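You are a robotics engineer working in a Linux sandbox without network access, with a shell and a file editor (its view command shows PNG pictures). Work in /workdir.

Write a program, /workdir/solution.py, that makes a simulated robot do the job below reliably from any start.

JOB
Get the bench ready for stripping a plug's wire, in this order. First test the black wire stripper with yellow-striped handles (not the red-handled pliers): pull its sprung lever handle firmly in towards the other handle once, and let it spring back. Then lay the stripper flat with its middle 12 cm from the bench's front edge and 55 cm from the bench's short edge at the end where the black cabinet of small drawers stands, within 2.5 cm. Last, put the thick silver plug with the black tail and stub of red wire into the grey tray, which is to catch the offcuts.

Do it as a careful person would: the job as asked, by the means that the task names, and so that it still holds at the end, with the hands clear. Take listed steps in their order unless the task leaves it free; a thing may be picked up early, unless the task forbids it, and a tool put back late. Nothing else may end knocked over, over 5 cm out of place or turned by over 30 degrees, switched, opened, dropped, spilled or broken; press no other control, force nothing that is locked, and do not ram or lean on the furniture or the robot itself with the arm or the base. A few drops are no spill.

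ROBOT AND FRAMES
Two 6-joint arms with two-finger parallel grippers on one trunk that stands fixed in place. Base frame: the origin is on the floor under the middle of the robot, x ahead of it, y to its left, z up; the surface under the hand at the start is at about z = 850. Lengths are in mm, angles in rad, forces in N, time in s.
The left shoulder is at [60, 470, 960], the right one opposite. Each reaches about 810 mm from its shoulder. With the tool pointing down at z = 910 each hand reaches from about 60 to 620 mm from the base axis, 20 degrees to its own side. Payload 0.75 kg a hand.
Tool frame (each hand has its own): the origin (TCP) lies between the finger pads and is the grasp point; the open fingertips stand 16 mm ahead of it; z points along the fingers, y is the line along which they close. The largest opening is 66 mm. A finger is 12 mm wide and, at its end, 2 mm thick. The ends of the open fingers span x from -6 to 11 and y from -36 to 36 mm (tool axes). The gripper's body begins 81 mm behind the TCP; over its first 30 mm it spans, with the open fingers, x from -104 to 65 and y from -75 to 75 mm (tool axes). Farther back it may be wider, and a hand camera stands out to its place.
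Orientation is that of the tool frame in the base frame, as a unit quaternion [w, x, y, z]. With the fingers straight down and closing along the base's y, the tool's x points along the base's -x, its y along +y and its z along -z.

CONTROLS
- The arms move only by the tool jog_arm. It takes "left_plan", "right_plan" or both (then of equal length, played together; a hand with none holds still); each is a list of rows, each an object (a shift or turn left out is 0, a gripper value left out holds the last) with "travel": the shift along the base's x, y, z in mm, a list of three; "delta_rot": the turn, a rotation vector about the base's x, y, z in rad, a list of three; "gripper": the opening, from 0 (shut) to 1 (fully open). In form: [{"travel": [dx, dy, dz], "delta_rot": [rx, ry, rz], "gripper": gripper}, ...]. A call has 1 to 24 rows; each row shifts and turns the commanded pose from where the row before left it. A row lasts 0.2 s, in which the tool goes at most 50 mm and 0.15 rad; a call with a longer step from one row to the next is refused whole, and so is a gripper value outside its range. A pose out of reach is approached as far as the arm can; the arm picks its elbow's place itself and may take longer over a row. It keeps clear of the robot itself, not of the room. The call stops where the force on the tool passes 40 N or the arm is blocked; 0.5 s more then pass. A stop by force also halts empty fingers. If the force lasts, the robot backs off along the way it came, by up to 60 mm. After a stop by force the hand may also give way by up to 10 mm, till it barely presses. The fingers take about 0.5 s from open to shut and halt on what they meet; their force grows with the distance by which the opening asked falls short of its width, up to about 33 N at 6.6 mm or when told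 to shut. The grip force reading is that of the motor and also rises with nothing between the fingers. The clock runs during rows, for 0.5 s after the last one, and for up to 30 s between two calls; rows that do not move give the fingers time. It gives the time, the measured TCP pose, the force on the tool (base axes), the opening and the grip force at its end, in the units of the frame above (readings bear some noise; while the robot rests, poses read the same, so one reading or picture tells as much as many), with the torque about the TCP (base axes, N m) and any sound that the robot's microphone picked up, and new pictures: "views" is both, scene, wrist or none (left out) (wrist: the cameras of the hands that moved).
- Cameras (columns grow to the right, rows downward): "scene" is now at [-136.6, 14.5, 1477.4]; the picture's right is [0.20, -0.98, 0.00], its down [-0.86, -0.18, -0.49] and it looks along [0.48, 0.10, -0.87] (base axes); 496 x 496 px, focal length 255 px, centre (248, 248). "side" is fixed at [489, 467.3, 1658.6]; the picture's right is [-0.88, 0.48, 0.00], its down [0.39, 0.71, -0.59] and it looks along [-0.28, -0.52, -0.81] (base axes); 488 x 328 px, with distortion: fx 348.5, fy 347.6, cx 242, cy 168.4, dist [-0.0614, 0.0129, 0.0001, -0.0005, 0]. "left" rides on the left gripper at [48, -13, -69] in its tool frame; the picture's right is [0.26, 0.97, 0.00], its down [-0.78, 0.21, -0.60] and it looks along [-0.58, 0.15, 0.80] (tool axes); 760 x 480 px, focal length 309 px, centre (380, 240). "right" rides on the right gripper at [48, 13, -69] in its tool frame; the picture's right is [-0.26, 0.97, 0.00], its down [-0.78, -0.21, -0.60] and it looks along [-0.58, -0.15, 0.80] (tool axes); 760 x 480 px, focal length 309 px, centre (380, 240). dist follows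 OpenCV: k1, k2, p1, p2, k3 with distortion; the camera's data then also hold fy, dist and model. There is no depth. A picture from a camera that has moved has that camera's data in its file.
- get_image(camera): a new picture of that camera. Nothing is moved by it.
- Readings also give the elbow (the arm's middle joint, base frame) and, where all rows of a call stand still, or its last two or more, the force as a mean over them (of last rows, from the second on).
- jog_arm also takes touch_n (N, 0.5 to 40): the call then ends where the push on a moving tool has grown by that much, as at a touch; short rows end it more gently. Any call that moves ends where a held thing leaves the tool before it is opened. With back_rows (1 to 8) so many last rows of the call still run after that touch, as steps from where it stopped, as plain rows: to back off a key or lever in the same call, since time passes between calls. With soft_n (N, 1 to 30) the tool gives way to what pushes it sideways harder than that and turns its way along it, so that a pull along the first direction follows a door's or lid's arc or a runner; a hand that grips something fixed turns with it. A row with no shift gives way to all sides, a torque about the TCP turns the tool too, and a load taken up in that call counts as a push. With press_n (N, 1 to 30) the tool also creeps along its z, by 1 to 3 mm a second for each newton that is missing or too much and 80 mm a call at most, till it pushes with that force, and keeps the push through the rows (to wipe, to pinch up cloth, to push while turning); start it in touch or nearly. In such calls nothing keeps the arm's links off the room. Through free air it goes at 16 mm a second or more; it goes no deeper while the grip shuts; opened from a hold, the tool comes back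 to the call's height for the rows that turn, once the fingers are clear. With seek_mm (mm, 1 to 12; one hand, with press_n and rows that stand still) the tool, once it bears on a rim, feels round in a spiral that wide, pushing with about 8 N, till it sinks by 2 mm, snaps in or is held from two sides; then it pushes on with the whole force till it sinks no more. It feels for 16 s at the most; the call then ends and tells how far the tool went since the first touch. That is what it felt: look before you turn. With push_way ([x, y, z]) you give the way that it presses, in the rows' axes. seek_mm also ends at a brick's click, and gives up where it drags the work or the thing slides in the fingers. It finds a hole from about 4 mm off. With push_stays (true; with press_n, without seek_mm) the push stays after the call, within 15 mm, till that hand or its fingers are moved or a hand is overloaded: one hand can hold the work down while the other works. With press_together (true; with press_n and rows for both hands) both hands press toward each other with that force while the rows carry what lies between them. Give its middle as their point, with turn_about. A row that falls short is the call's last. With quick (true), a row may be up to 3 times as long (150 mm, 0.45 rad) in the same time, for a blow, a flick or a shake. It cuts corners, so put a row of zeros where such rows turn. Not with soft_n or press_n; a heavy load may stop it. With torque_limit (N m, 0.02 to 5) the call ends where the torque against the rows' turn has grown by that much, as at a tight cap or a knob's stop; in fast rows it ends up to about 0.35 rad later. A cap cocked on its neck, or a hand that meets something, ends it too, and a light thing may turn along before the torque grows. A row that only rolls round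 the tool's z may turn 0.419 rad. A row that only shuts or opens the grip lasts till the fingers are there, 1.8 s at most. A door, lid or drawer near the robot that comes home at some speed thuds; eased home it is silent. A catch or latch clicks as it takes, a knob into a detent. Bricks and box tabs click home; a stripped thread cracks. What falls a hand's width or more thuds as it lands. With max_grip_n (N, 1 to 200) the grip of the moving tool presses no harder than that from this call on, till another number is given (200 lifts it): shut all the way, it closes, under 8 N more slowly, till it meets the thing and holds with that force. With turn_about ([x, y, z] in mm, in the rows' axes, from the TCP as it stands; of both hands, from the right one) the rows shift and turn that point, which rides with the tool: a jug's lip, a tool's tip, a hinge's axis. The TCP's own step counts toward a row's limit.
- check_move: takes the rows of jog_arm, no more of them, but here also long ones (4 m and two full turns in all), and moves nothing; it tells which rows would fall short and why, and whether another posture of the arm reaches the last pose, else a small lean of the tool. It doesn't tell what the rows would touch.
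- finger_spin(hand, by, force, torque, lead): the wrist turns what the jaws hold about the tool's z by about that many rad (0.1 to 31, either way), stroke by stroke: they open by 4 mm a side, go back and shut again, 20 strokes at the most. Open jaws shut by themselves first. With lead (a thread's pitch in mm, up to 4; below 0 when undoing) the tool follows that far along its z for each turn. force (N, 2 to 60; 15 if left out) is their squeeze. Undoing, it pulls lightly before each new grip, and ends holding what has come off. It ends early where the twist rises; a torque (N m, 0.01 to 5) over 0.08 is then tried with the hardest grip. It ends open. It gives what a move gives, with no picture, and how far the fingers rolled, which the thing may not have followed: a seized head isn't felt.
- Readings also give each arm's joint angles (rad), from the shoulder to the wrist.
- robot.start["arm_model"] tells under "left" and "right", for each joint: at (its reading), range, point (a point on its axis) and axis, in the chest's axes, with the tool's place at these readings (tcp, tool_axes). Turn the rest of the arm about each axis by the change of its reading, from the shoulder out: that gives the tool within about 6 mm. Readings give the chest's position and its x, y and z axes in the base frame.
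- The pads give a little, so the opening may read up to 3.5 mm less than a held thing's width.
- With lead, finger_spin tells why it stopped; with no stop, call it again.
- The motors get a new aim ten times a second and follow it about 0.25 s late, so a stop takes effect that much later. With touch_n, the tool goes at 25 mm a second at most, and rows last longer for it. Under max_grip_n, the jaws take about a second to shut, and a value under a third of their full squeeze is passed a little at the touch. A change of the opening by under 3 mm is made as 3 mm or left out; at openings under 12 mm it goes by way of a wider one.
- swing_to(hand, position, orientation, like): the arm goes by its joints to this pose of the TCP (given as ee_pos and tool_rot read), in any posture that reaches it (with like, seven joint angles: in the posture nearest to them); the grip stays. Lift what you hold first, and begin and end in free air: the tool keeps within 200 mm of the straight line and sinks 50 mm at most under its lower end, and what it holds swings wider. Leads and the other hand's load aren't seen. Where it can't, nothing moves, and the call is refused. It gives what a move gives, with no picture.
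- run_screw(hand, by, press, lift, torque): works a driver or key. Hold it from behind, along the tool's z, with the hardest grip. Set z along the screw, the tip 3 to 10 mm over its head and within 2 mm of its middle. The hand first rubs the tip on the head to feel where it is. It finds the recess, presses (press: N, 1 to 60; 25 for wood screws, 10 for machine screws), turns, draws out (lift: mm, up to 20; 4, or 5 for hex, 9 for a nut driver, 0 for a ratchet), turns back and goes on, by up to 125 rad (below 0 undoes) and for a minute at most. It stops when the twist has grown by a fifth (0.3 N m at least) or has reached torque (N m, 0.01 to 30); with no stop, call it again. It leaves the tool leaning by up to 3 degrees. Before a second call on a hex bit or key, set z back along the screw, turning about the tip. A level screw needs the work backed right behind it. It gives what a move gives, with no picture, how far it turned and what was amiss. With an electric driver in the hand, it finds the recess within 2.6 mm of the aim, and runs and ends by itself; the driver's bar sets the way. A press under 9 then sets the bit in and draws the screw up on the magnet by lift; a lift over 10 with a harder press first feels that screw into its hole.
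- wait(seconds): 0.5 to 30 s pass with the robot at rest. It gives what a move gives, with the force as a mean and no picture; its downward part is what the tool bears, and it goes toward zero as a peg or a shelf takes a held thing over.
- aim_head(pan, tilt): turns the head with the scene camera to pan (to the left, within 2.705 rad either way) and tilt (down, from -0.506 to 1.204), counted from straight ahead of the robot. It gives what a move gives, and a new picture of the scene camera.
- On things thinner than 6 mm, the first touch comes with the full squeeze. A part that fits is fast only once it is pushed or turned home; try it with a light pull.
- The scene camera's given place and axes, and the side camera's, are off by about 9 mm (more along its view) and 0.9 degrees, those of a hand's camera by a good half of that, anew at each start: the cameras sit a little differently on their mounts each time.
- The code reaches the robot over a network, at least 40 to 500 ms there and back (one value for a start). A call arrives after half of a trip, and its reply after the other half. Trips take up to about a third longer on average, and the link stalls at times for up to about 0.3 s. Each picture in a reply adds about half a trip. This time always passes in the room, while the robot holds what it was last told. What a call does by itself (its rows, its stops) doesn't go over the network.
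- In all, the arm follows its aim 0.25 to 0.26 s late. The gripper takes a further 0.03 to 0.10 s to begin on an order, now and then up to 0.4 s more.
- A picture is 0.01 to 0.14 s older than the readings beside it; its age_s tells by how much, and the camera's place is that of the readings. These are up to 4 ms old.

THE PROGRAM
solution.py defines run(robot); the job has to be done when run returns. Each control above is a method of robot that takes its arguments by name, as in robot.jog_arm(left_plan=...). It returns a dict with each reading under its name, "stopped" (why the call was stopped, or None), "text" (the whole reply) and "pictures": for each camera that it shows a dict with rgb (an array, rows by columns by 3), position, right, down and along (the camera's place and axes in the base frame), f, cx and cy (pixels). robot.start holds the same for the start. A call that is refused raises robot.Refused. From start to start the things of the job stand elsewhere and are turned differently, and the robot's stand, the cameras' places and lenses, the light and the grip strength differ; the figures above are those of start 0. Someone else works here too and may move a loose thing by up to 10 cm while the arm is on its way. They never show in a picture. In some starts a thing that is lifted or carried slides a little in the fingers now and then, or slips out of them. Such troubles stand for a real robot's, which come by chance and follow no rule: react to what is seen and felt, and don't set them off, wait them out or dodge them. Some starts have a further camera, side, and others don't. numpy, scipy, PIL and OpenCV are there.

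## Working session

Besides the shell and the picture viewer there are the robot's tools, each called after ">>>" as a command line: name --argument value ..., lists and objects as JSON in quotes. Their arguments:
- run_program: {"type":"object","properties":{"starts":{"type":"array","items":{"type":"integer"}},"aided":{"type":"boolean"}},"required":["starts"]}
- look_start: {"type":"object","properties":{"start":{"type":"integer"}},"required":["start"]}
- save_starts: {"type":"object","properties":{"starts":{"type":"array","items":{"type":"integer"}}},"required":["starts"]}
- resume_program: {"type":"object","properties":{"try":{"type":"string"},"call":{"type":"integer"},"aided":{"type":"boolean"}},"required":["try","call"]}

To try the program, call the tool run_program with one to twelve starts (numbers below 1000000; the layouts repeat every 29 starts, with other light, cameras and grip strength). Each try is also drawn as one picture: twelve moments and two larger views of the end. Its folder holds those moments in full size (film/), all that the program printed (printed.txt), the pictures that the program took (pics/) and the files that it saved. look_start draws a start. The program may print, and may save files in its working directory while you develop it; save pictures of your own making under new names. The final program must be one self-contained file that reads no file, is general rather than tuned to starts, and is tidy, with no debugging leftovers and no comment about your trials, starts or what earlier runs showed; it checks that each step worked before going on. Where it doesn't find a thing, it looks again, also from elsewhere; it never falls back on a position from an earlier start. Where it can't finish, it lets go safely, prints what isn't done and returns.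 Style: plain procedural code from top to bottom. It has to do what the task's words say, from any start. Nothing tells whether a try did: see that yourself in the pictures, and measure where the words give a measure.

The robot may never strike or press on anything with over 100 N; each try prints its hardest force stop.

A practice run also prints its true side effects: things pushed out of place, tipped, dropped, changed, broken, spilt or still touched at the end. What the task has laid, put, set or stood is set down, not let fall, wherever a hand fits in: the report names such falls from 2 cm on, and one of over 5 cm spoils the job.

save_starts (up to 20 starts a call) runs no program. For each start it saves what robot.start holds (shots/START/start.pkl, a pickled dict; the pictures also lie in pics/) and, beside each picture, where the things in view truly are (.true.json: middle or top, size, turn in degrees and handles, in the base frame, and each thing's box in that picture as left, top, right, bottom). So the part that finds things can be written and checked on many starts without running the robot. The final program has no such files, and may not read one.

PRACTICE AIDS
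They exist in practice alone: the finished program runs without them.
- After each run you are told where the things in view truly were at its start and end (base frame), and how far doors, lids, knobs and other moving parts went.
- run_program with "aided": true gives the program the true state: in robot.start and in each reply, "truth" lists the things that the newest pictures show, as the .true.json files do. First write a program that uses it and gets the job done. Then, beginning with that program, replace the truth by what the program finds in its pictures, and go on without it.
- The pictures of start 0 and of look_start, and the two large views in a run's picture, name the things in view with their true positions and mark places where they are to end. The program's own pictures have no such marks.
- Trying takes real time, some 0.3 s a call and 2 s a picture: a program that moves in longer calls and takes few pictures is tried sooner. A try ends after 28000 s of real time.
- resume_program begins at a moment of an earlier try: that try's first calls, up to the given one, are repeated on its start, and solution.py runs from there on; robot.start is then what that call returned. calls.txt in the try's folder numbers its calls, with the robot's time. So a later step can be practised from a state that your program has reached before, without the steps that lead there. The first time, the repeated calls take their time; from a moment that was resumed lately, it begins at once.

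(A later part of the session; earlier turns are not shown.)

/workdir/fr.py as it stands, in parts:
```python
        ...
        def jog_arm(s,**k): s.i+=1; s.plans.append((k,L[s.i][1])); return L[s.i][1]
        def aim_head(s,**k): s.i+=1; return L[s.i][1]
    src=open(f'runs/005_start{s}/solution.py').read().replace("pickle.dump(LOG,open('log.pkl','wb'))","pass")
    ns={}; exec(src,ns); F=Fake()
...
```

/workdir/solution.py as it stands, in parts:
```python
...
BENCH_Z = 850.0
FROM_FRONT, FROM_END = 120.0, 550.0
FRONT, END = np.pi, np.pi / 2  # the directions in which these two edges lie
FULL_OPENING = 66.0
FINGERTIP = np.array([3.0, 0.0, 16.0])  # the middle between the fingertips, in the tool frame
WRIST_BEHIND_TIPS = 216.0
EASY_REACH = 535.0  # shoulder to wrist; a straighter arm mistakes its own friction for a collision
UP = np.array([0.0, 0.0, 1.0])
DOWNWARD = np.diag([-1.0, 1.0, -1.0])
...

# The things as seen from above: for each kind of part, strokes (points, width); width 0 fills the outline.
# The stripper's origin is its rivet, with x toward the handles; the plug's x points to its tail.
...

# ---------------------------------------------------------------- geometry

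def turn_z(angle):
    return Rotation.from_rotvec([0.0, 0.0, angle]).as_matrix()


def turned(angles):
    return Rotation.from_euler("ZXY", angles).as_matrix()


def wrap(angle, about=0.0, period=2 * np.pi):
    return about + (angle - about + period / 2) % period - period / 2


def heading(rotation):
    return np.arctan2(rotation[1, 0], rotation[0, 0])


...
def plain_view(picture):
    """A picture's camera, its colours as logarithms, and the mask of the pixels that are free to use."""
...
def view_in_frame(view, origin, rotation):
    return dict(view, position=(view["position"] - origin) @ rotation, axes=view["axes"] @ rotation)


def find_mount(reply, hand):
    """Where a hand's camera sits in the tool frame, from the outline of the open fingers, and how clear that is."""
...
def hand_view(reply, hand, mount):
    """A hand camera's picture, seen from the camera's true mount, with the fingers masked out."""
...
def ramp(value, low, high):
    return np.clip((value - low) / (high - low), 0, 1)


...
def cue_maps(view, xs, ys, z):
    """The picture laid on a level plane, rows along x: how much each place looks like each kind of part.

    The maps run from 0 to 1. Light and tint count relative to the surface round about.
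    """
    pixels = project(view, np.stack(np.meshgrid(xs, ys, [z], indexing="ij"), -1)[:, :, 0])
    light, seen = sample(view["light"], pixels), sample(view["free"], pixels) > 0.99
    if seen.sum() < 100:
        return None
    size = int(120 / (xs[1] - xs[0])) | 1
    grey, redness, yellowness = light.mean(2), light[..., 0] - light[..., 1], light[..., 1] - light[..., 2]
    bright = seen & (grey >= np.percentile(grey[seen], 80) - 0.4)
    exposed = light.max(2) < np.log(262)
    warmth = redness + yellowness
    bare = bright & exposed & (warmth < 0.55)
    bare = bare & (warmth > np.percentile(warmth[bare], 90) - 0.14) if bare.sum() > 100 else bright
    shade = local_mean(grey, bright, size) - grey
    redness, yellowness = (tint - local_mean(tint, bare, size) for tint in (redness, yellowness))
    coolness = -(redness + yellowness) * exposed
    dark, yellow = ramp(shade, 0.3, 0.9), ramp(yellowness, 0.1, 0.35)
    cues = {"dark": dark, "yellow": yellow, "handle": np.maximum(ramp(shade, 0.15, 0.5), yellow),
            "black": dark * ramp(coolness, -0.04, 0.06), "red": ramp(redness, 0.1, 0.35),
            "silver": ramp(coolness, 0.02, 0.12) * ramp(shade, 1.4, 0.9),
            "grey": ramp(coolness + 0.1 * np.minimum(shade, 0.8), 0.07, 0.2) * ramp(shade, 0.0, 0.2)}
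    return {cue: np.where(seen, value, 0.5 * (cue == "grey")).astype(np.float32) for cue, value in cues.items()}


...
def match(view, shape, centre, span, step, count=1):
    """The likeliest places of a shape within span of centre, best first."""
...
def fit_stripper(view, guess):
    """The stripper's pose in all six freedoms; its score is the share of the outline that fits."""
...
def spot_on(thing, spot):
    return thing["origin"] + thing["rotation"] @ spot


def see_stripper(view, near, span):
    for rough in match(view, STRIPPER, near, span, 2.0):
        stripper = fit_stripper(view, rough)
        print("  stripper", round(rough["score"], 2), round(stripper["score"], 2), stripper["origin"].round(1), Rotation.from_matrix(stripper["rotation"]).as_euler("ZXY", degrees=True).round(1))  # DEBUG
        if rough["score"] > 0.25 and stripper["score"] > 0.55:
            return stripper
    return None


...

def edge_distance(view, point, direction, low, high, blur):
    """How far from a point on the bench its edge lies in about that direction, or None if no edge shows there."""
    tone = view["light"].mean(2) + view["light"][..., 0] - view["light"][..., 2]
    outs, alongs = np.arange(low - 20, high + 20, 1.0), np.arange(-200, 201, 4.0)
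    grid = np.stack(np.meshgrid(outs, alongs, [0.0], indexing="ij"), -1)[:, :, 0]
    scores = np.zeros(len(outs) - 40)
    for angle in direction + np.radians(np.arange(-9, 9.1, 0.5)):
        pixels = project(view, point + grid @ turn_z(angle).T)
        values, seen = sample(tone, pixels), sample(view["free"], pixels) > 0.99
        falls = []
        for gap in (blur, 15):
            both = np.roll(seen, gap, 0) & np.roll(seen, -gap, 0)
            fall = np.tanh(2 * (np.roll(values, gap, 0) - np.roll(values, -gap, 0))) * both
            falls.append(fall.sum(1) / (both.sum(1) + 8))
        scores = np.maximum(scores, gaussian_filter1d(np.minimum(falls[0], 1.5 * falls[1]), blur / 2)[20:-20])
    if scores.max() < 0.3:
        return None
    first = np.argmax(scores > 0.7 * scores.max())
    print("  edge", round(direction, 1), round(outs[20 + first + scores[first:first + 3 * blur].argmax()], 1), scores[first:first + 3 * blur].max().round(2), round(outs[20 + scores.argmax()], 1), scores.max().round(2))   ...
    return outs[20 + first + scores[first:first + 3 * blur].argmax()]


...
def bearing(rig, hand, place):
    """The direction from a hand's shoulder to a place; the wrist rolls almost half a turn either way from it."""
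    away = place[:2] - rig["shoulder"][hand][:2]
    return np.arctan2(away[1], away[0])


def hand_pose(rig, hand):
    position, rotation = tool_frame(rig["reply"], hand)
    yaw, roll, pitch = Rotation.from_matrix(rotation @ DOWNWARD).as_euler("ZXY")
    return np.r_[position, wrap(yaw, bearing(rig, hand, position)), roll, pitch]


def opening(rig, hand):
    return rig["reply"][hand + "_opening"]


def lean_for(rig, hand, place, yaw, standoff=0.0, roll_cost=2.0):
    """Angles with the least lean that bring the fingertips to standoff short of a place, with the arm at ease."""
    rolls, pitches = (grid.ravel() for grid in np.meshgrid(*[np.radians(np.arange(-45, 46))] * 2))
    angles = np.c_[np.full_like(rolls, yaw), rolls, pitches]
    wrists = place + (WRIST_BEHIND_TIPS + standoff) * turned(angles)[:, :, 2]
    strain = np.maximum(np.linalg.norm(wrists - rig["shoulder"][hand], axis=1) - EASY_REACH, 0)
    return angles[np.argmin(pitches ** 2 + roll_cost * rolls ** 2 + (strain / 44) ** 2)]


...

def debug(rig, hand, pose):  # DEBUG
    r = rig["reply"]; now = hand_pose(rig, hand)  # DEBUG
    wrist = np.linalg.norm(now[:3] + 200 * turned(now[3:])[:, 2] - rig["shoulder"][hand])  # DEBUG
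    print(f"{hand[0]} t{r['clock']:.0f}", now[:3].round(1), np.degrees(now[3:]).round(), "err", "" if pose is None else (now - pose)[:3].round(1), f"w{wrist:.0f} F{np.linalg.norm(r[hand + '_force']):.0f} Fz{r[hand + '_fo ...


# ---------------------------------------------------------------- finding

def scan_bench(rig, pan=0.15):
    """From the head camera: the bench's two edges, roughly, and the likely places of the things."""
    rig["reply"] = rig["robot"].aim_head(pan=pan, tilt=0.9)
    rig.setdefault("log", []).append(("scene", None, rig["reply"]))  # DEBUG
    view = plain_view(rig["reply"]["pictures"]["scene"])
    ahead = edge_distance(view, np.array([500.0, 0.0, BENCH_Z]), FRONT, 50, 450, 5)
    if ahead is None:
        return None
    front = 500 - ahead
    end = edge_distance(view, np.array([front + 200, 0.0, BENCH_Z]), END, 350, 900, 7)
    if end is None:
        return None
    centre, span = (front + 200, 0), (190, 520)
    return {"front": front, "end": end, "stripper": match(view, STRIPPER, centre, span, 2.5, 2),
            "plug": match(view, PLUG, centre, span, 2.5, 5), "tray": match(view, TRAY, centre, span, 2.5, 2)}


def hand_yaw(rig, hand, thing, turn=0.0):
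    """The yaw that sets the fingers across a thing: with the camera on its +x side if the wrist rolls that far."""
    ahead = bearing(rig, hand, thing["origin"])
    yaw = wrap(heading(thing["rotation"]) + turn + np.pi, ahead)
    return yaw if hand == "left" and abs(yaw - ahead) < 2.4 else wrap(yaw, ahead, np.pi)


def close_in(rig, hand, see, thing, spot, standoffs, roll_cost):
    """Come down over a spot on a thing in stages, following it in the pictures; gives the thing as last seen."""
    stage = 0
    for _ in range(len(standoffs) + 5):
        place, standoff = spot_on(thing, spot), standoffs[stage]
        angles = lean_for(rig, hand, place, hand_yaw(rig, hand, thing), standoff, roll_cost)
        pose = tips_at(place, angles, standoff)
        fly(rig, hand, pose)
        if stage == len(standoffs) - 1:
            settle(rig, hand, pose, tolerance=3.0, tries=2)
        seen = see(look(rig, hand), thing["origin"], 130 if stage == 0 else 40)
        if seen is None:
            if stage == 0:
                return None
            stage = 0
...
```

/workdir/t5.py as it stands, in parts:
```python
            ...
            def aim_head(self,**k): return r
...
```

```bash
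cd /workdir && cp solution.py v1.py && python - <<'E'
s=open('solution.py').read()

# ---- constants
old=s[s.index("# The things as seen from above"):s.index("# ---------------------------------------------------------------- geometry")]
new='''# Each thing: the hand that deals with it, the spot that this hand comes down over and the stages in which it does,
# how much a sideways lean is shunned, and the least scores at which the thing counts as seen. Its parts are drawn
# from above as strokes (points, width) at the height z; width 0 fills the outline.
# The stripper's origin is its rivet, with x toward the handles and y toward the lever; the plug's x points to its tail.
STRIPPER = {
    "hand": "left", "spot": np.array([62.0, -2.2, 0.0]), "standoffs": (160, 85, 35), "roll_cost": 25.0,
    "least": {"score": 0.25}, "z": 860.0, "step": 2.0, "yaws": range(0, 360, 4), "rim": 8, "parts": {
        "dark": [([(0, 0), (0, 0)], 22), ([(-14, 7), (-53, 8)], 11), ([(-14, -7), (-53, -8)], 11),
                 ([(10, 4), (34, 15)], 7), ([(10, -4), (34, -15)], 7)],
        "yellow": [([(43, 17.3), (100, 28)], 7), ([(44, -20), (58, -24.4), (72, -27.4), (100, -30.5)], 7)],
        "handle": [([(34, 15.6), (107, 29)], 10), ([(36, -17), (58, -24.4), (72, -27.4), (107, -31)], 10)]}}
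PLUG = {
    "hand": "right", "spot": np.array([-16.0, 0.0, 0.0]), "standoffs": (160, 85, 40), "roll_cost": 2.0,
    "least": {"score": 0.45, "black": 0.4, "silver": 0.35}, "z": 857.0, "step": 1.0, "yaws": range(0, 360, 4),
    "rim": 7, "parts": {"black": [([(8, 0), (22, 0)], 10)], "red": [([(28, 0), (36, 0)], 4)],
                        "silver": [([(-30, 0), (-5, 0)], 16)]}}
TRAY = {
    "hand": "right", "spot": np.zeros(3), "standoffs": (160, 100), "roll_cost": 2.0,
    "least": {"score": 0.6}, "z": 875.0, "step": 1.5, "yaws": range(0, 180, 3), "rim": 12,
    "parts": {"grey": [([(-55, -45), (55, -45), (55, 45), (-55, 45)], 0)]}}
STRIPES = np.array([[(41.4, -18.9), (48, -21.2), (58, -24.4), (72, -27.4), (85, -29), (96, -30.1), (103.7, -30.9)],
                    [(40.1, 16.6), (48, 18.2), (58, 20.1), (72, 22.7), (85, 25.3), (96, 27.3), (102.3, 28.5)]])
STRIPPER_MIDDLE = np.array([27.5, -7.0, 0.0])
CARRY_SPOT, CARRY_TURN = np.array([45.0, 17.6, 0.0]), 0.19
SQUEEZED_WIDTH, HANDLE_WIDTH, PLUG_WIDTH = (40, 51), (5, 17), (13, 26)  # openings that tell of a good grip
PLUG_RADIUS = 9.5


'''
s=s.replace(old,new)

s=s.replace('''    dark, yellow = ramp(shade, 0.3, 0.9), ramp(yellowness, 0.1, 0.35)
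''','''    dark, yellow = ramp(shade, 0.3, 0.9), ramp(yellowness, 0.1, 0.35)
    silver = (ramp(coolness, 0.02, 0.12) * ramp(shade, 1.4, 0.9)).astype(np.float32)
    glints = cv2.morphologyEx(silver, cv2.MORPH_CLOSE, np.ones((size // 10 | 1,) * 2, np.uint8))
''').replace('''"silver": ramp(coolness, 0.02, 0.12) * ramp(shade, 1.4, 0.9),''','''"silver": np.where(exposed, silver, glints),''')

old=s[s.index("def see_stripper"):s.index("def edge_distance")]
new='''def see(view, shape, near, span):
    """The thing of that shape within span of a place, or None."""
    for thing in match(view, shape, near, span, shape["step"], 3):
        print("  see", thing["origin"][:2].round(), round(np.degrees(heading(thing["rotation"]))), [round(thing[k], 2) for k in ["score", *shape["parts"]]])  # DEBUG
        if all(thing[key] > least for key, least in shape["least"].items()):
            if shape is not STRIPPER:
                return thing
            thing = fit_stripper(view, thing)
            print("  fit", round(thing["score"], 2), thing["origin"].round(1), Rotation.from_matrix(thing["rotation"]).as_euler("ZXY", degrees=True).round(1))  # DEBUG
            if thing["score"] > 0.55:
                return thing
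    return None


'''
s=s.replace(old,new)

old=s[s.index("def lean_for"):s.index("def debug")]
new='''def lean_for(rig, shape, place, yaw, standoff=0.0):
    """Angles with the least lean that bring the fingertips to standoff short of a place, with the arm at ease."""
    rolls, pitches = (np.radians(grid.ravel()) for grid in np.meshgrid(np.arange(-38, 39), np.arange(-36, 27)))
    angles = np.c_[np.full_like(rolls, yaw), rolls, pitches]
    wrists = place + (WRIST_BEHIND_TIPS + standoff) * turned(angles)[:, :, 2]
    strain = np.maximum(np.linalg.norm(wrists - rig["shoulder"][shape["hand"]], axis=1) - EASY_REACH, 0)
    return angles[np.argmin(pitches ** 2 + shape["roll_cost"] * rolls ** 2 + (strain / 44) ** 2)]


def hand_yaw(rig, hand, thing, turn=0.0):
    """The yaw that sets the fingers across a thing; the left hand has its camera on the +x side where it can."""
    ahead = bearing(rig, hand, thing["origin"])
    yaw = wrap(heading(thing["rotation"]) + turn + np.pi, ahead)
    return yaw if hand == "left" and abs(yaw - ahead) < 2.4 else wrap(yaw, ahead, np.pi)


def tips_at(place, angles, standoff=0.0):
    """The pose that has the fingertips standoff short of a place."""
    return np.r_[place - turned(angles) @ DOWNWARD @ (FINGERTIP + standoff * UP), angles]


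def at_height(pose, z):
    return np.r_[pose[:2], z, pose[3:]]


def move(rig, hand, pose, width=None, pace=40.0):
    """Go straight from where the hand is to a pose; tells whether nothing stopped it."""
    start = hand_pose(rig, hand)
    count = int(max(np.linalg.norm((pose - start)[:3]) / pace, np.abs(pose - start)[3:].sum() / 0.14)) + 1
    path = np.linspace(start, pose, count + 1)
    rows = [{"travel": (b - a)[:3].tolist(),
             "delta_rot": Rotation.from_matrix(turned(b[3:]) @ turned(a[3:]).T).as_rotvec().tolist()}
            for a, b in zip(path, path[1:])]
    if width is not None:
        rows[0]["gripper"] = width / FULL_OPENING
    for first in range(0, count, 24):
        rig["reply"] = rig["robot"].jog_arm(**{hand + "_plan": rows[first:first + 24]})
        debug(rig, hand, pose)  # DEBUG
        if rig["reply"]["stopped"]:
            return False
    return True


def lower(rig, hand, pose, tolerance=1.2, pace=10.0):
    """Come down to a pose, making up for the soft joints but not pressing on; gives how far above it the hand ends."""
    move(rig, hand, pose, pace=pace)
    for _ in range(4):
        here = hand_pose(rig, hand)
        drop = np.clip(here[2] - pose[2], 0, 8)
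        if rig["reply"]["stopped"] or np.linalg.norm([*(here - pose)[:2], drop]) < tolerance:
            break
        move(rig, hand, at_height(pose, here[2] - drop), pace=pace)
        if here[2] - hand_pose(rig, hand)[2] < 0.2 * drop - 0.3:
            break
    return hand_pose(rig, hand)[2] - pose[2]


def rise(rig, hand, z):
    """Go straight up until the hand is at least that high."""
    pose = at_height(hand_pose(rig, hand), z)
    for _ in range(4):
        if hand_pose(rig, hand)[2] < z - 3:
            move(rig, hand, pose, pace=25.0)


def set_fingers(rig, hand, width, hold_rows=2):
    """Open or shut the fingers; gives the opening at which they end."""
    rig["reply"] = rig["robot"].jog_arm(**{hand + "_plan": [{"gripper": width / FULL_OPENING}] + [{}] * hold_rows})
    debug(rig, hand, None)  # DEBUG
    return opening(rig, hand)


def holds(rig, hand, widths):
    return widths[0] < opening(rig, hand) < widths[1]


def look(rig, hand):
    rig["reply"] = rig["robot"].jog_arm(**{hand + "_plan": [{}]}, views="wrist")
    rig.setdefault("log", []).append((hand, rig["mount"][hand], rig["reply"]))  # DEBUG
    print("  look", len(rig["log"]) - 1)  # DEBUG
    return hand_view(rig["reply"], hand, rig["mount"][hand])


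def look_round(rig, pan, tilt=0.9):
    """A picture from the head camera, with both hands out of its way."""
    park(rig)
    rig["reply"] = rig["robot"].aim_head(pan=pan, tilt=tilt)
    rig.setdefault("log", []).append(("scene", None, rig["reply"]))  # DEBUG
    print("  scene", len(rig["log"]) - 1)  # DEBUG
    return plain_view(rig["reply"]["pictures"]["scene"])


def fly(rig, hand, pose, width=FULL_OPENING):
    """Take the empty hand to a pose, well above the things on the bench."""
    if np.linalg.norm((hand_pose(rig, hand) - pose)[:2]) > 50:
        rise(rig, hand, BENCH_Z + 100)
    return move(rig, hand, pose, width) or move(rig, hand, pose, width, pace=20.0)


def park(rig):
    """Take the empty hands aside."""
    for hand, shoulder in rig["shoulder"].items():
        pose = np.array([shoulder[0] + 250, shoulder[1] * 0.95, BENCH_Z + 220, 0, 0, 0])
        if np.linalg.norm((hand_pose(rig, hand) - pose)[:3]) > 40:
            fly(rig, hand, pose)


def carry(rig, hand, pose, widths):
    """Take what the hand holds over a pose, at the height that it has; tells whether it got there, still held."""
    for _ in range(2):
        if holds(rig, hand, widths) and np.linalg.norm((hand_pose(rig, hand) - pose)[:2]) > 8:
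            move(rig, hand, at_height(pose, hand_pose(rig, hand)[2]), pace=20.0)
    return holds(rig, hand, widths) and np.linalg.norm((hand_pose(rig, hand) - pose)[:2]) < 25


def set_down(rig, hand, pose):
    """Lower what the hand holds to a pose, let go of it and draw back; fingers that have lost it only draw back."""
    if opening(rig, hand) > 4:
        lower(rig, hand, pose)
    if opening(rig, hand) > 4:
        set_fingers(rig, hand, min(opening(rig, hand) + 14, FULL_OPENING))
    rise(rig, hand, pose[2] + 50)


'''
s=s.replace(old,new)

old=s[s.index("# ---------------------------------------------------------------- finding"):]
new='''# ---------------------------------------------------------------- finding

def find_bench(rig):
    """Where the bench's front edge and its end lie, roughly, from the head camera."""
    for pan, tilt in ((0.15, 0.9), (0.4, 0.95), (0.0, 1.0), (0.6, 0.8)):
        view = look_round(rig, pan, tilt)
        ahead = edge_distance(view, np.array([500.0, 0.0, BENCH_Z]), FRONT, 50, 450, 5)
        if ahead is None:
            continue
        end = edge_distance(view, np.array([700 - ahead, 0.0, BENCH_Z]), END, 350, 900, 7)
        if end is not None:
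            rig["front"], rig["end"] = 500 - ahead, end
            return True
    return False


def guesses(rig, shape, last, others):
    """Where to look for a thing: where it was last seen, where the head camera shows its like, then all over."""
    if last is not None:
        yield last
    shoulder = rig["shoulder"][shape["hand"]]
    for pan in (0.15, -0.3, 0.55):
        for thing in match(look_round(rig, pan), shape, (rig["front"] + 180, 0), (210, 520), 2.5, 4):
            print("  guess", thing["origin"][:2].round(), round(thing["score"], 2))  # DEBUG
            if (thing["score"] > 0.25 and np.linalg.norm((thing["origin"] - shoulder)[:2]) < 760
                    and all(np.linalg.norm(thing["origin"] - place) > radius for place, radius in others)):
                yield thing
    for depth, share in ((90, 0.9), (90, 0.5), (90, 0.1), (250, 0.1), (250, 0.5), (250, 0.9)):
        yield {"origin": np.array([rig["front"] + depth, share * shoulder[1], BENCH_Z]), "rotation": np.eye(3)}


def look_down_on(rig, shape, thing, standoff):
    """A picture from standoff over a thing's spot; the hand keeps a little to its camera's side, to show it all."""
    hand, yaw = shape["hand"], hand_yaw(rig, shape["hand"], thing)
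    place = spot_on(thing, shape["spot"]) - 0.2 * standoff * turn_z(yaw)[:, 0]
    fly(rig, hand, tips_at(place, lean_for(rig, shape, place, yaw, standoff), standoff))
    return look(rig, hand)


def close_in(rig, shape, thing):
    """Come down over a thing in stages, following it in the pictures; gives it as last seen, or None."""
    stage = 0
    for _ in range(len(shape["standoffs"]) + 6):
        standoff = shape["standoffs"][stage]
        seen = see(look_down_on(rig, shape, thing, standoff), shape, thing["origin"], 40 if stage else 130)
        if seen is None:
            if stage == 0:
                return None
            stage = 0
            continue
        moved = np.linalg.norm(spot_on(seen, shape["spot"]) - spot_on(thing, shape["spot"])) > 6 + 0.15 * standoff
        twisted = abs(wrap(heading(seen["rotation"]) - heading(thing["rotation"]), 0, np.pi)) > 0.1 + 0.002 * standoff
        thing = seen
        stage += not (moved or twisted)
        if stage == len(shape["standoffs"]):
            return thing
    return None


def find(rig, shape, last=None, others=()):
    """Bring a thing's hand close over it; gives the thing as seen from there, or None if it shows nowhere."""
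    for guess in guesses(rig, shape, last, others):
        thing = close_in(rig, shape, guess)
        if thing is not None:
            return thing
    return None


# ---------------------------------------------------------------- the stripper

def level_of(stripper):
    """How the bench's top is tilted in the readings of the moment, as the stripper lying on it shows."""
    return stripper["rotation"] @ turn_z(-heading(stripper["rotation"]))


def land_on_stripper(rig, stripper, spot, angles):
    """Lower the left fingertips to the bench at a spot on the stripper; tells whether they got there."""
    yaw, roll, pitch = Rotation.from_matrix(level_of(stripper) @ turned(angles)).as_euler("ZXY")
    place = spot_on(stripper, spot + (1.5 + 5 * abs(np.sin(angles[2]))) * UP)
    pose = tips_at(place, [wrap(yaw, angles[0]), roll, pitch])
    lower(rig, "left", at_height(pose, pose[2] + 19))
    return lower(rig, "left", pose) < 4


def test_stripper(rig):
    """Squeeze the handles together once and see the lever spring back."""
    for _ in range(5):
        stripper = rig["stripper"] = find(rig, STRIPPER, rig["stripper"])
        if stripper is None:
            return False
        place = spot_on(stripper, STRIPPER["spot"])
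        angles = lean_for(rig, STRIPPER, place, hand_yaw(rig, "left", stripper))
        squeezed = False
        if land_on_stripper(rig, stripper, STRIPPER["spot"], angles):
            between = see(look(rig, "left"), STRIPPER, stripper["origin"], 20)
            if between is not None and np.linalg.norm(spot_on(between, STRIPPER["spot"]) - place) < 9:
                set_fingers(rig, "left", 0, 6)
                squeezed = holds(rig, "left", SQUEEZED_WIDTH)
                set_fingers(rig, "left", FULL_OPENING, 3)
        rise(rig, "left", BENCH_Z + 60)
        if squeezed:
            # The outline fits only while the handles stand apart.
            rig["stripper"] = see(look(rig, "left"), STRIPPER, stripper["origin"], 30) or find(rig, STRIPPER, stripper)
            return rig["stripper"] is not None
    return False


def way_to_goal(rig):
    """The shift that the stripper still needs, or None; each edge is measured in one picture with the stripper."""
    middle = spot_on(rig["stripper"], STRIPPER_MIDDLE)
    gaps = {END: rig["end"] - middle[1], FRONT: middle[0] - rig["front"]}
    for direction, rough in gaps.items():
        if direction == END:
            fly(rig, "left", np.r_[middle[0] - 5, middle[1] + rough / 2, BENCH_Z + 300, -0.3, 0, 0], 8)
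        else:
            place = middle + [-0.15 * rough, 30, 0]
            fly(rig, "left", tips_at(place, lean_for(rig, PLUG | {"hand": "left"}, place, -np.pi / 2, 200), 200))
        view = look(rig, "left")
        seen = see(view, STRIPPER, middle, 60)
        if seen is None:
            return None
        view = view_in_frame(view, spot_on(seen, STRIPPER_MIDDLE), level_of(seen))
        gaps[direction] = edge_distance(view, np.zeros(3), direction, rough - 80, rough + 80, 3)
        if gaps[direction] is None:
            return None
    rig["stripper"] = seen
    return np.array([FROM_FRONT - gaps[FRONT], gaps[END] - FROM_END, 0.0])


def shift_stripper(rig, shift):
    """Carry the stripper by one handle, so that the lever is not worked again."""
    stripper = rig["stripper"]
    place, yaw = spot_on(stripper, CARRY_SPOT), hand_yaw(rig, "left", stripper, CARRY_TURN)
    angles = max((lean_for(rig, STRIPPER, at, yaw) for at in (place, place + shift)), key=lambda lean: abs(lean[2]))
    set_fingers(rig, "left", 28, 0)
    if not land_on_stripper(rig, stripper, CARRY_SPOT, angles):
        rise(rig, "left", BENCH_Z + 60)
        return
    set_fingers(rig, "left", 0, 3)
    start = hand_pose(rig, "left")
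    goal = start + np.r_[shift, 0, 0, 0]
    if holds(rig, "left", HANDLE_WIDTH):
        rise(rig, "left", start[2] + 20)
    if not carry(rig, "left", goal, HANDLE_WIDTH):
        goal = at_height(hand_pose(rig, "left"), start[2])
    set_down(rig, "left", goal)
    rig["stripper"] = dict(stripper, origin=stripper["origin"] + (goal - start)[:3])


def lay_stripper(rig, tolerance=10.0):
    """Measure where the stripper lies, and shift it until that is its place."""
    for attempt in range(9):
        measured = rig["stripper"]
        shift = way_to_goal(rig)
        print("shift", shift)  # DEBUG
        if shift is not None and np.abs(shift).max() < min(tolerance + attempt, 17):
            return True
        rig["stripper"] = find(rig, STRIPPER, rig["stripper"])
        if rig["stripper"] is None:
            return False
        if shift is not None and np.linalg.norm(rig["stripper"]["origin"] - measured["origin"]) < 35:
            shift_stripper(rig, shift)
    return False


# ---------------------------------------------------------------- the plug

def grip_plug(rig, plug):
    """Shut the right fingers on the plug's barrel; tells whether they hold it."""
    place = spot_on(plug, PLUG["spot"]) + PLUG_RADIUS * UP
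    angles = lean_for(rig, PLUG, place, hand_yaw(rig, "right", plug))
    roll, pitch = np.abs(angles[1:])
    room = PLUG_RADIUS - 1.5 - (PLUG_RADIUS + 2) * np.sin(roll) - 5 * np.sin(pitch)
    set_fingers(rig, "right", 38, 0)
    lower(rig, "right", tips_at(place, angles, 18))
    if lower(rig, "right", tips_at(place, angles, -room / (np.cos(roll) * np.cos(pitch)))) > 9:
        return False
    look(rig, "right")  # DEBUG
    set_fingers(rig, "right", 0, 3)
    return holds(rig, "right", PLUG_WIDTH)


def take_plug_to(rig, plug, tray):
    """Carry the gripped plug just over the tray's rim and lay it along the tray."""
    start = hand_pose(rig, "right")
    held = (plug["origin"] + PLUG_RADIUS * UP - start[:3]) @ turned(start[3:])
    rise(rig, "right", start[2] + 38)
    look(rig, "right")  # DEBUG
    angles = np.array([hand_yaw(rig, "right", tray), 0, start[5]])
    goal = np.r_[tray["origin"] + (PLUG_RADIUS + 1) * UP - turned(angles) @ held, angles]
    carry(rig, "right", goal, PLUG_WIDTH)
    see(look(rig, "right"), TRAY, tray["origin"], 40)
    set_down(rig, "right", goal)
    see(look_down_on(rig, TRAY, tray, 100), TRAY, tray["origin"], 40)


def put_plug(rig):
    tray = find(rig, TRAY)
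    plug = find(rig, PLUG, None, [(tray["origin"], 60), (spot_on(rig["stripper"], STRIPPER_MIDDLE), 70)])
    if grip_plug(rig, plug):
        take_plug_to(rig, plug, tray)
        return True
    return False


def run(robot):
    np.set_printoptions(suppress=True)  # DEBUG
    start, hands = robot.start, ("left", "right")
    rig = {"robot": robot, "reply": start, "stripper": None,
           "mount": {hand: find_mount(start, hand)[0] for hand in hands},
           "shoulder": {hand: np.add(start["chest position"], start["arm_model"][hand]["point"][1]) for hand in hands}}
    try:  # DEBUG
        print(find_bench(rig) and test_stripper(rig) and lay_stripper(rig) and put_plug(rig))
        park(rig)
    finally:  # DEBUG
        import pickle; pickle.dump(rig["log"], open("log.pkl", "wb"))  # DEBUG
'''
s=s.replace(old,new)
s=s.replace('''def debug(rig, hand, pose):  # DEBUG''','''def print(*a):  # DEBUG
    open("trace.txt", "a").write(" ".join(map(str, a)) + "\\n")  # DEBUG


def debug(rig, hand, pose):  # DEBUG''')
open('solution.py','w').write(s)
E
python -c "import solution"; python --version
```

```text
Python 3.13.15
```

>>> run_program --starts '[8,24,12,14]' --aided true

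```text
start 8: the program ran to its end; ended at 127 s after 83 calls; force stops 0; side effects: none; picture: runs/007_start8/film.png
truly, at the start (base frame, mm): wire stripper lever middle [397.0, 269.0, 857.0], turned to -0.0 degrees (shut 0.0, open 11.0); wire stripper middle [418.0, 261.0, 856.0], turned -90.0 degrees; workbench front strip top [410.0, -300.0, 850.0], turned -90.0 degrees; xlr plug middle [523.0, 8.0, 858.0], turned 137.0 degrees; grey scrap tray top [450.0, -250.0, 851.0], turned -90.0 degrees; grey scrap tray middle [450.0, -250.0, 862.0], turned -90.0 degrees; sprung tester contact middle [590.0, 255.0, 868.0], slid to -0.0 (shut 0.0, open 3.0); battery tester middle [610.0, 230.0, 861.0], turned -90.0 degrees; sponge middle [600.0, 370.0, 866.0]; usb plug middle [629.0, -179.0, 854.0], turned 52.0 degrees; pliers arm middle [677.0, -62.0, 854.0], turned to -0.0 degrees (shut 0.0, open 30.0); usb lead middle [694.0, -140.0, 853.0]; long-nose pliers middle [701.0, -46.0, 854.0], turned -90.0 degrees; mini usb plug middle [655.0, -263.0, 854.0], turned -16.0 degrees; small clear bag middle [697.0, -197.0, 850.0], its own corners [[664.0, -149.0, 850.0], [667.0, -245.0, 850.0], [729.0, -244.0, 850.0], [726.0, -148.0, 850.0]], 100% lying open; soldering iron middle [711.0, -65.0, 871.0], turned 137.0 degrees
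truly, at the end (base frame, mm): wire stripper lever middle [369.0, 56.0, 857.0], turned to -0.0 degrees (shut 0.0, open 11.0); wire stripper middle [391.0, 50.0, 856.0], turned -86.0 degrees; workbench front strip top [410.0, -300.0, 850.0], turned -90.0 degrees; xlr plug middle [464.0, -255.0, 860.0], turned -98.0 degrees; grey scrap tray top [450.0, -250.0, 851.0], turned -90.0 degrees; grey scrap tray middle [450.0, -250.0, 862.0], turned -90.0 degrees; sponge middle [600.0, 370.0, 866.0]; new brass piezo disc middle [555.0, -630.0, 850.0], turned -90.0 degrees; sprung tester contact middle [590.0, 255.0, 868.0], slid to -0.0 (shut 0.0, open 3.0); battery tester middle [610.0, 230.0, 861.0], turned -90.0 degrees; small jack plug middle [658.0, -334.0, 855.0], turned -97.0 degrees
truly, parts that move: wire stripper lever turns from 0 (shut) to 11 (open) degrees: -0 at the start, -0 to 11 on the way, -0 at the end; sprung tester contact slides from 0 (shut) to 3 (open) mm: -0 at the start, -0 to -0 on the way, -0 at the end; pliers arm turns from 0 (shut) to 30 (open) degrees: -0 at the start, -0 to -0 on the way, -0 at the end; recorder record key slides from 0 (shut) to 1 (open) mm: -0 at the start, -0 to -0 on the way, -0 at the end; recorder power key slides from 0 (shut) to 1 (open) mm: -0 at the start, -0 to -0 on the way, -0 at the end; recorder file key slides from 0 (shut) to 1 (open) mm: -0 at the start, -0 to -0 on the way, -0 at the end; recorder gain minus key slides from 0 (shut) to 1 (open) mm: -0 at the start, -0 to -0 on the way, -0 at the end; recorder mark key slides from 0 (shut) to 1 (open) mm: -0 at the start, -0 to -0 on the way, -0 at the end

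start 24: the program ran to its end; ended at 133 s after 97 calls; force stops 0; side effects: none; picture: runs/007_start24/film.png
truly, at the start (base frame, mm): wire stripper lever middle [297.0, 260.0, 857.0], turned to -0.0 degrees (shut 0.0, open 11.0); wire stripper middle [318.0, 252.0, 856.0], turned -90.0 degrees; workbench front strip top [410.0, -300.0, 850.0], turned -90.0 degrees; xlr plug middle [532.0, 8.0, 858.0], turned 80.0 degrees; grey scrap tray top [450.0, -250.0, 851.0], turned -90.0 degrees; grey scrap tray middle [450.0, -250.0, 862.0], turned -90.0 degrees; usb plug middle [629.0, -179.0, 854.0], turned 52.0 degrees; battery tester middle [610.0, 230.0, 861.0], turned -90.0 degrees
truly, at the end (base frame, mm): wire stripper lever middle [370.0, 50.0, 857.0], turned to -0.0 degrees (shut 0.0, open 11.0); wire stripper middle [392.0, 44.0, 856.0], turned -85.0 degrees; workbench front strip top [410.0, -300.0, 850.0], turned -90.0 degrees; xlr plug middle [444.0, -232.0, 860.0], turned 86.0 degrees; grey scrap tray top [454.0, -247.0, 851.0], turned -90.0 degrees; grey scrap tray middle [454.0, -247.0, 862.0], turned -90.0 degrees; sponge middle [600.0, 370.0, 866.0]; new brass piezo disc middle [555.0, -630.0, 850.0], turned -90.0 degrees; small jack plug middle [658.0, -334.0, 855.0], turned -97.0 degrees; battery tester middle [610.0, 230.0, 861.0], turned -90.0 degrees; mini usb plug middle [655.0, -263.0, 854.0], turned -16.0 degrees
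truly, parts that move: wire stripper lever turns from 0 (shut) to 11 (open) degrees: -0 at the start, -0 to 11 on the way, -0 at the end; sprung tester contact slides from 0 (shut) to 3 (open) mm: -0 at the start, -0 to -0 on the way, -0 at the end; pliers arm turns from 0 (shut) to 30 (open) degrees: -0 at the start, -0 to -0 on the way, -0 at the end; recorder record key slides from 0 (shut) to 1 (open) mm: -0 at the start, -0 to -0 on the way, -0 at the end; recorder power key slides from 0 (shut) to 1 (open) mm: -0 at the start, -0 to -0 on the way, -0 at the end; recorder file key slides from 0 (shut) to 1 (open) mm: -0 at the start, -0 to -0 on the way, -0 at the end; recorder gain minus key slides from 0 (shut) to 1 (open) mm: -0 at the start, -0 to -0 on the way, -0 at the end; recorder mark key slides from 0 (shut) to 1 (open) mm: -0 at the start, -0 to -0 on the way, -0 at the end

start 12: the program ran to its end; ended at 174 s after 101 calls; force stops 0; side effects: none; picture: runs/007_start12/film.png
truly, at the start (base frame, mm): wire stripper lever middle [450.0, 205.0, 857.0], turned to -0.0 degrees (shut 0.0, open 11.0); wire stripper middle [471.0, 197.0, 856.0], turned -90.0 degrees; workbench front strip top [410.0, -350.0, 850.0], turned -90.0 degrees; xlr plug middle [519.0, -125.0, 858.0], turned 168.0 degrees; grey scrap tray top [450.0, -300.0, 851.0], turned -90.0 degrees; grey scrap tray middle [450.0, -300.0, 862.0], turned -90.0 degrees; sprung tester contact middle [590.0, 205.0, 868.0], slid to -0.0 (shut 0.0, open 3.0); battery tester middle [610.0, 180.0, 861.0], turned -90.0 degrees; sponge middle [600.0, 320.0, 866.0]; usb plug middle [629.0, -229.0, 854.0], turned 52.0 degrees; pliers arm middle [677.0, -112.0,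 854.0], turned to -0.0 degrees (shut 0.0, open 30.0); mini usb plug middle [655.0, -313.0, 854.0], turned -16.0 degrees; usb lead middle [694.0, -190.0, 853.0]; small clear bag middle [697.0, -247.0, 850.0], its own corners [[664.0, -199.0, 850.0], [667.0, -295.0, 850.0], [729.0, -294.0, 850.0], [726.0, -198.0, 850.0]], 100% lying open; long-nose pliers middle [701.0, -96.0, 854.0], turned -90.0 degrees
truly, at the end (base frame, mm): wire stripper lever middle [370.0, -21.0, 857.0], turned to -0.0 degrees (shut 0.0, open 11.0); wire stripper middle [387.0, -5.0, 856.0], turned -28.0 degrees; workbench front strip top [410.0, -350.0, 850.0], turned -90.0 degrees; xlr plug middle [452.0, -294.0, 860.0], turned -89.0 degrees; grey scrap tray top [447.0, -298.0, 851.0], turned -90.0 degrees; grey scrap tray middle [447.0, -298.0, 862.0], turned -90.0 degrees; sponge middle [600.0, 320.0, 866.0]; new brass piezo disc middle [555.0, -680.0, 850.0], turned -90.0 degrees; small jack plug middle [658.0, -384.0, 855.0], turned -97.0 degrees; mini usb plug middle [655.0, -313.0, 854.0], turned -16.0 degrees; usb plug middle [629.0, -229.0, 854.0], turned 52.0 degrees
truly, parts that move: wire stripper lever turns from 0 (shut) to 11 (open) degrees: -0 at the start, -0 to 11 on the way, -0 at the end; sprung tester contact slides from 0 (shut) to 3 (open) mm: -0 at the start, -0 to -0 on the way, -0 at the end; pliers arm turns from 0 (shut) to 30 (open) degrees: -0 at the start, -0 to -0 on the way, -0 at the end; recorder record key slides from 0 (shut) to 1 (open) mm: -0 at the start, -0 to -0 on the way, -0 at the end; recorder stop key slides from 0 (shut) to 1 (open) mm: -0 at the start, -0 to -0 on the way, -0 at the end; recorder power key slides from 0 (shut) to 1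 (open) mm: -0 at the start, -0 to -0 on the way, -0 at the end; recorder file key slides from 0 (shut) to 1 (open) mm: -0 at the start, -0 to -0 on the way, -0 at the end; recorder gain minus key slides from 0 (shut) to 1 (open) mm: -0 at the start, -0 to -0 on the way, -0 at the end

start 14: the program ran to its end; ended at 140 s after 90 calls; force stops 0; side effects: none; picture: runs/007_start14/film.png
truly, at the start (base frame, mm): wire stripper lever middle [411.0, 297.0, 857.0], turned to -0.0 degrees (shut 0.0, open 11.0); wire stripper middle [432.0, 289.0, 856.0], turned -90.0 degrees; workbench front strip top [360.0, -250.0, 850.0], turned -90.0 degrees; xlr plug middle [343.0, -104.0, 858.0], turned -170.0 degrees; grey scrap tray top [400.0, -200.0, 851.0], turned -90.0 degrees; grey scrap tray middle [400.0, -200.0, 862.0], turned -90.0 degrees; sprung tester contact middle [540.0, 305.0, 868.0], slid to -0.0 (shut 0.0, open 3.0); battery tester middle [560.0, 280.0, 861.0], turned -90.0 degrees; usb plug middle [579.0, -129.0, 854.0], turned 52.0 degrees; sponge middle [550.0, 420.0, 866.0]; pliers arm middle [627.0, -12.0, 854.0], turned to -0.0 degrees (shut 0.0, open 30.0); mini usb plug middle [605.0, -213.0, 854.0], turned -16.0 degrees; usb lead middle [644.0, -90.0, 853.0]; small clear bag middle [647.0, -146.0, 850.0], its own corners [[614.0, -99.0, 850.0], [617.0, -195.0, 850.0], [679.0, -194.0, 850.0], [676.0, -98.0, 850.0]], 100% lying open; long-nose pliers middle [651.0, 4.0, 854.0], turned -90.0 degrees; small jack plug middle [608.0, -284.0, 855.0], turned -97.0 degrees
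truly, at the end (base frame, mm): wire stripper lever middle [320.0, 105.0, 857.0], turned to -0.0 degrees (shut 0.0, open 11.0); wire stripper middle [342.0, 99.0, 856.0], turned -86.0 degrees; workbench front strip top [360.0, -250.0, 850.0], turned -90.0 degrees; xlr plug middle [401.0, -205.0, 860.0], turned -93.0 degrees; grey scrap tray top [400.0, -200.0, 851.0], turned -90.0 degrees; sponge middle [550.0, 420.0, 866.0]; new brass piezo disc middle [505.0, -580.0, 850.0], turned -90.0 degrees; sprung tester contact middle [540.0, 305.0, 868.0], slid to -0.0 (shut 0.0, open 3.0); grey scrap tray middle [400.0, -200.0, 862.0], turned -90.0 degrees; battery tester middle [560.0, 280.0, 861.0], turned -90.0 degrees; brass tip cleaner middle [525.0, -710.0, 859.0], turned -90.0 degrees; small jack plug middle [608.0, -284.0, 855.0], turned -97.0 degrees; tip cleaner tray middle [525.0, -710.0, 854.0], turned -90.0 degrees; white battery cell middle [665.0, 492.0, 859.0], turned 0.0 degrees; blue parts tray middle [665.0, 510.0, 861.0], turned -90.0 degrees; purple battery cell middle [665.0, 522.0, 859.0], turned 0.0 degrees
truly, parts that move: wire stripper lever turns from 0 (shut) to 11 (open) degrees: -0 at the start, -0 to 11 on the way, -0 at the end; sprung tester contact slides from 0 (shut) to 3 (open) mm: -0 at the start, -0 to -0 on the way, -0 at the end; pliers arm turns from 0 (shut) to 30 (open) degrees: -0 at the start, -0 to -0 on the way, -0 at the end; recorder power key slides from 0 (shut) to 1 (open) mm: -0 at the start, -0 to -0 on the way, -0 at the end; recorder file key slides from 0 (shut) to 1 (open) mm: -0 at the start, -0 to -0 on the way, -0 at the end; recorder gain minus key slides from 0 (shut) to 1 (open) mm: -0 at the start, -0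 to -0 on the way, -0 at the end; recorder mark key slides from 0 (shut) to 1 (open) mm: -0 at the start, -0 to -0 on the way, -0 at the end
```

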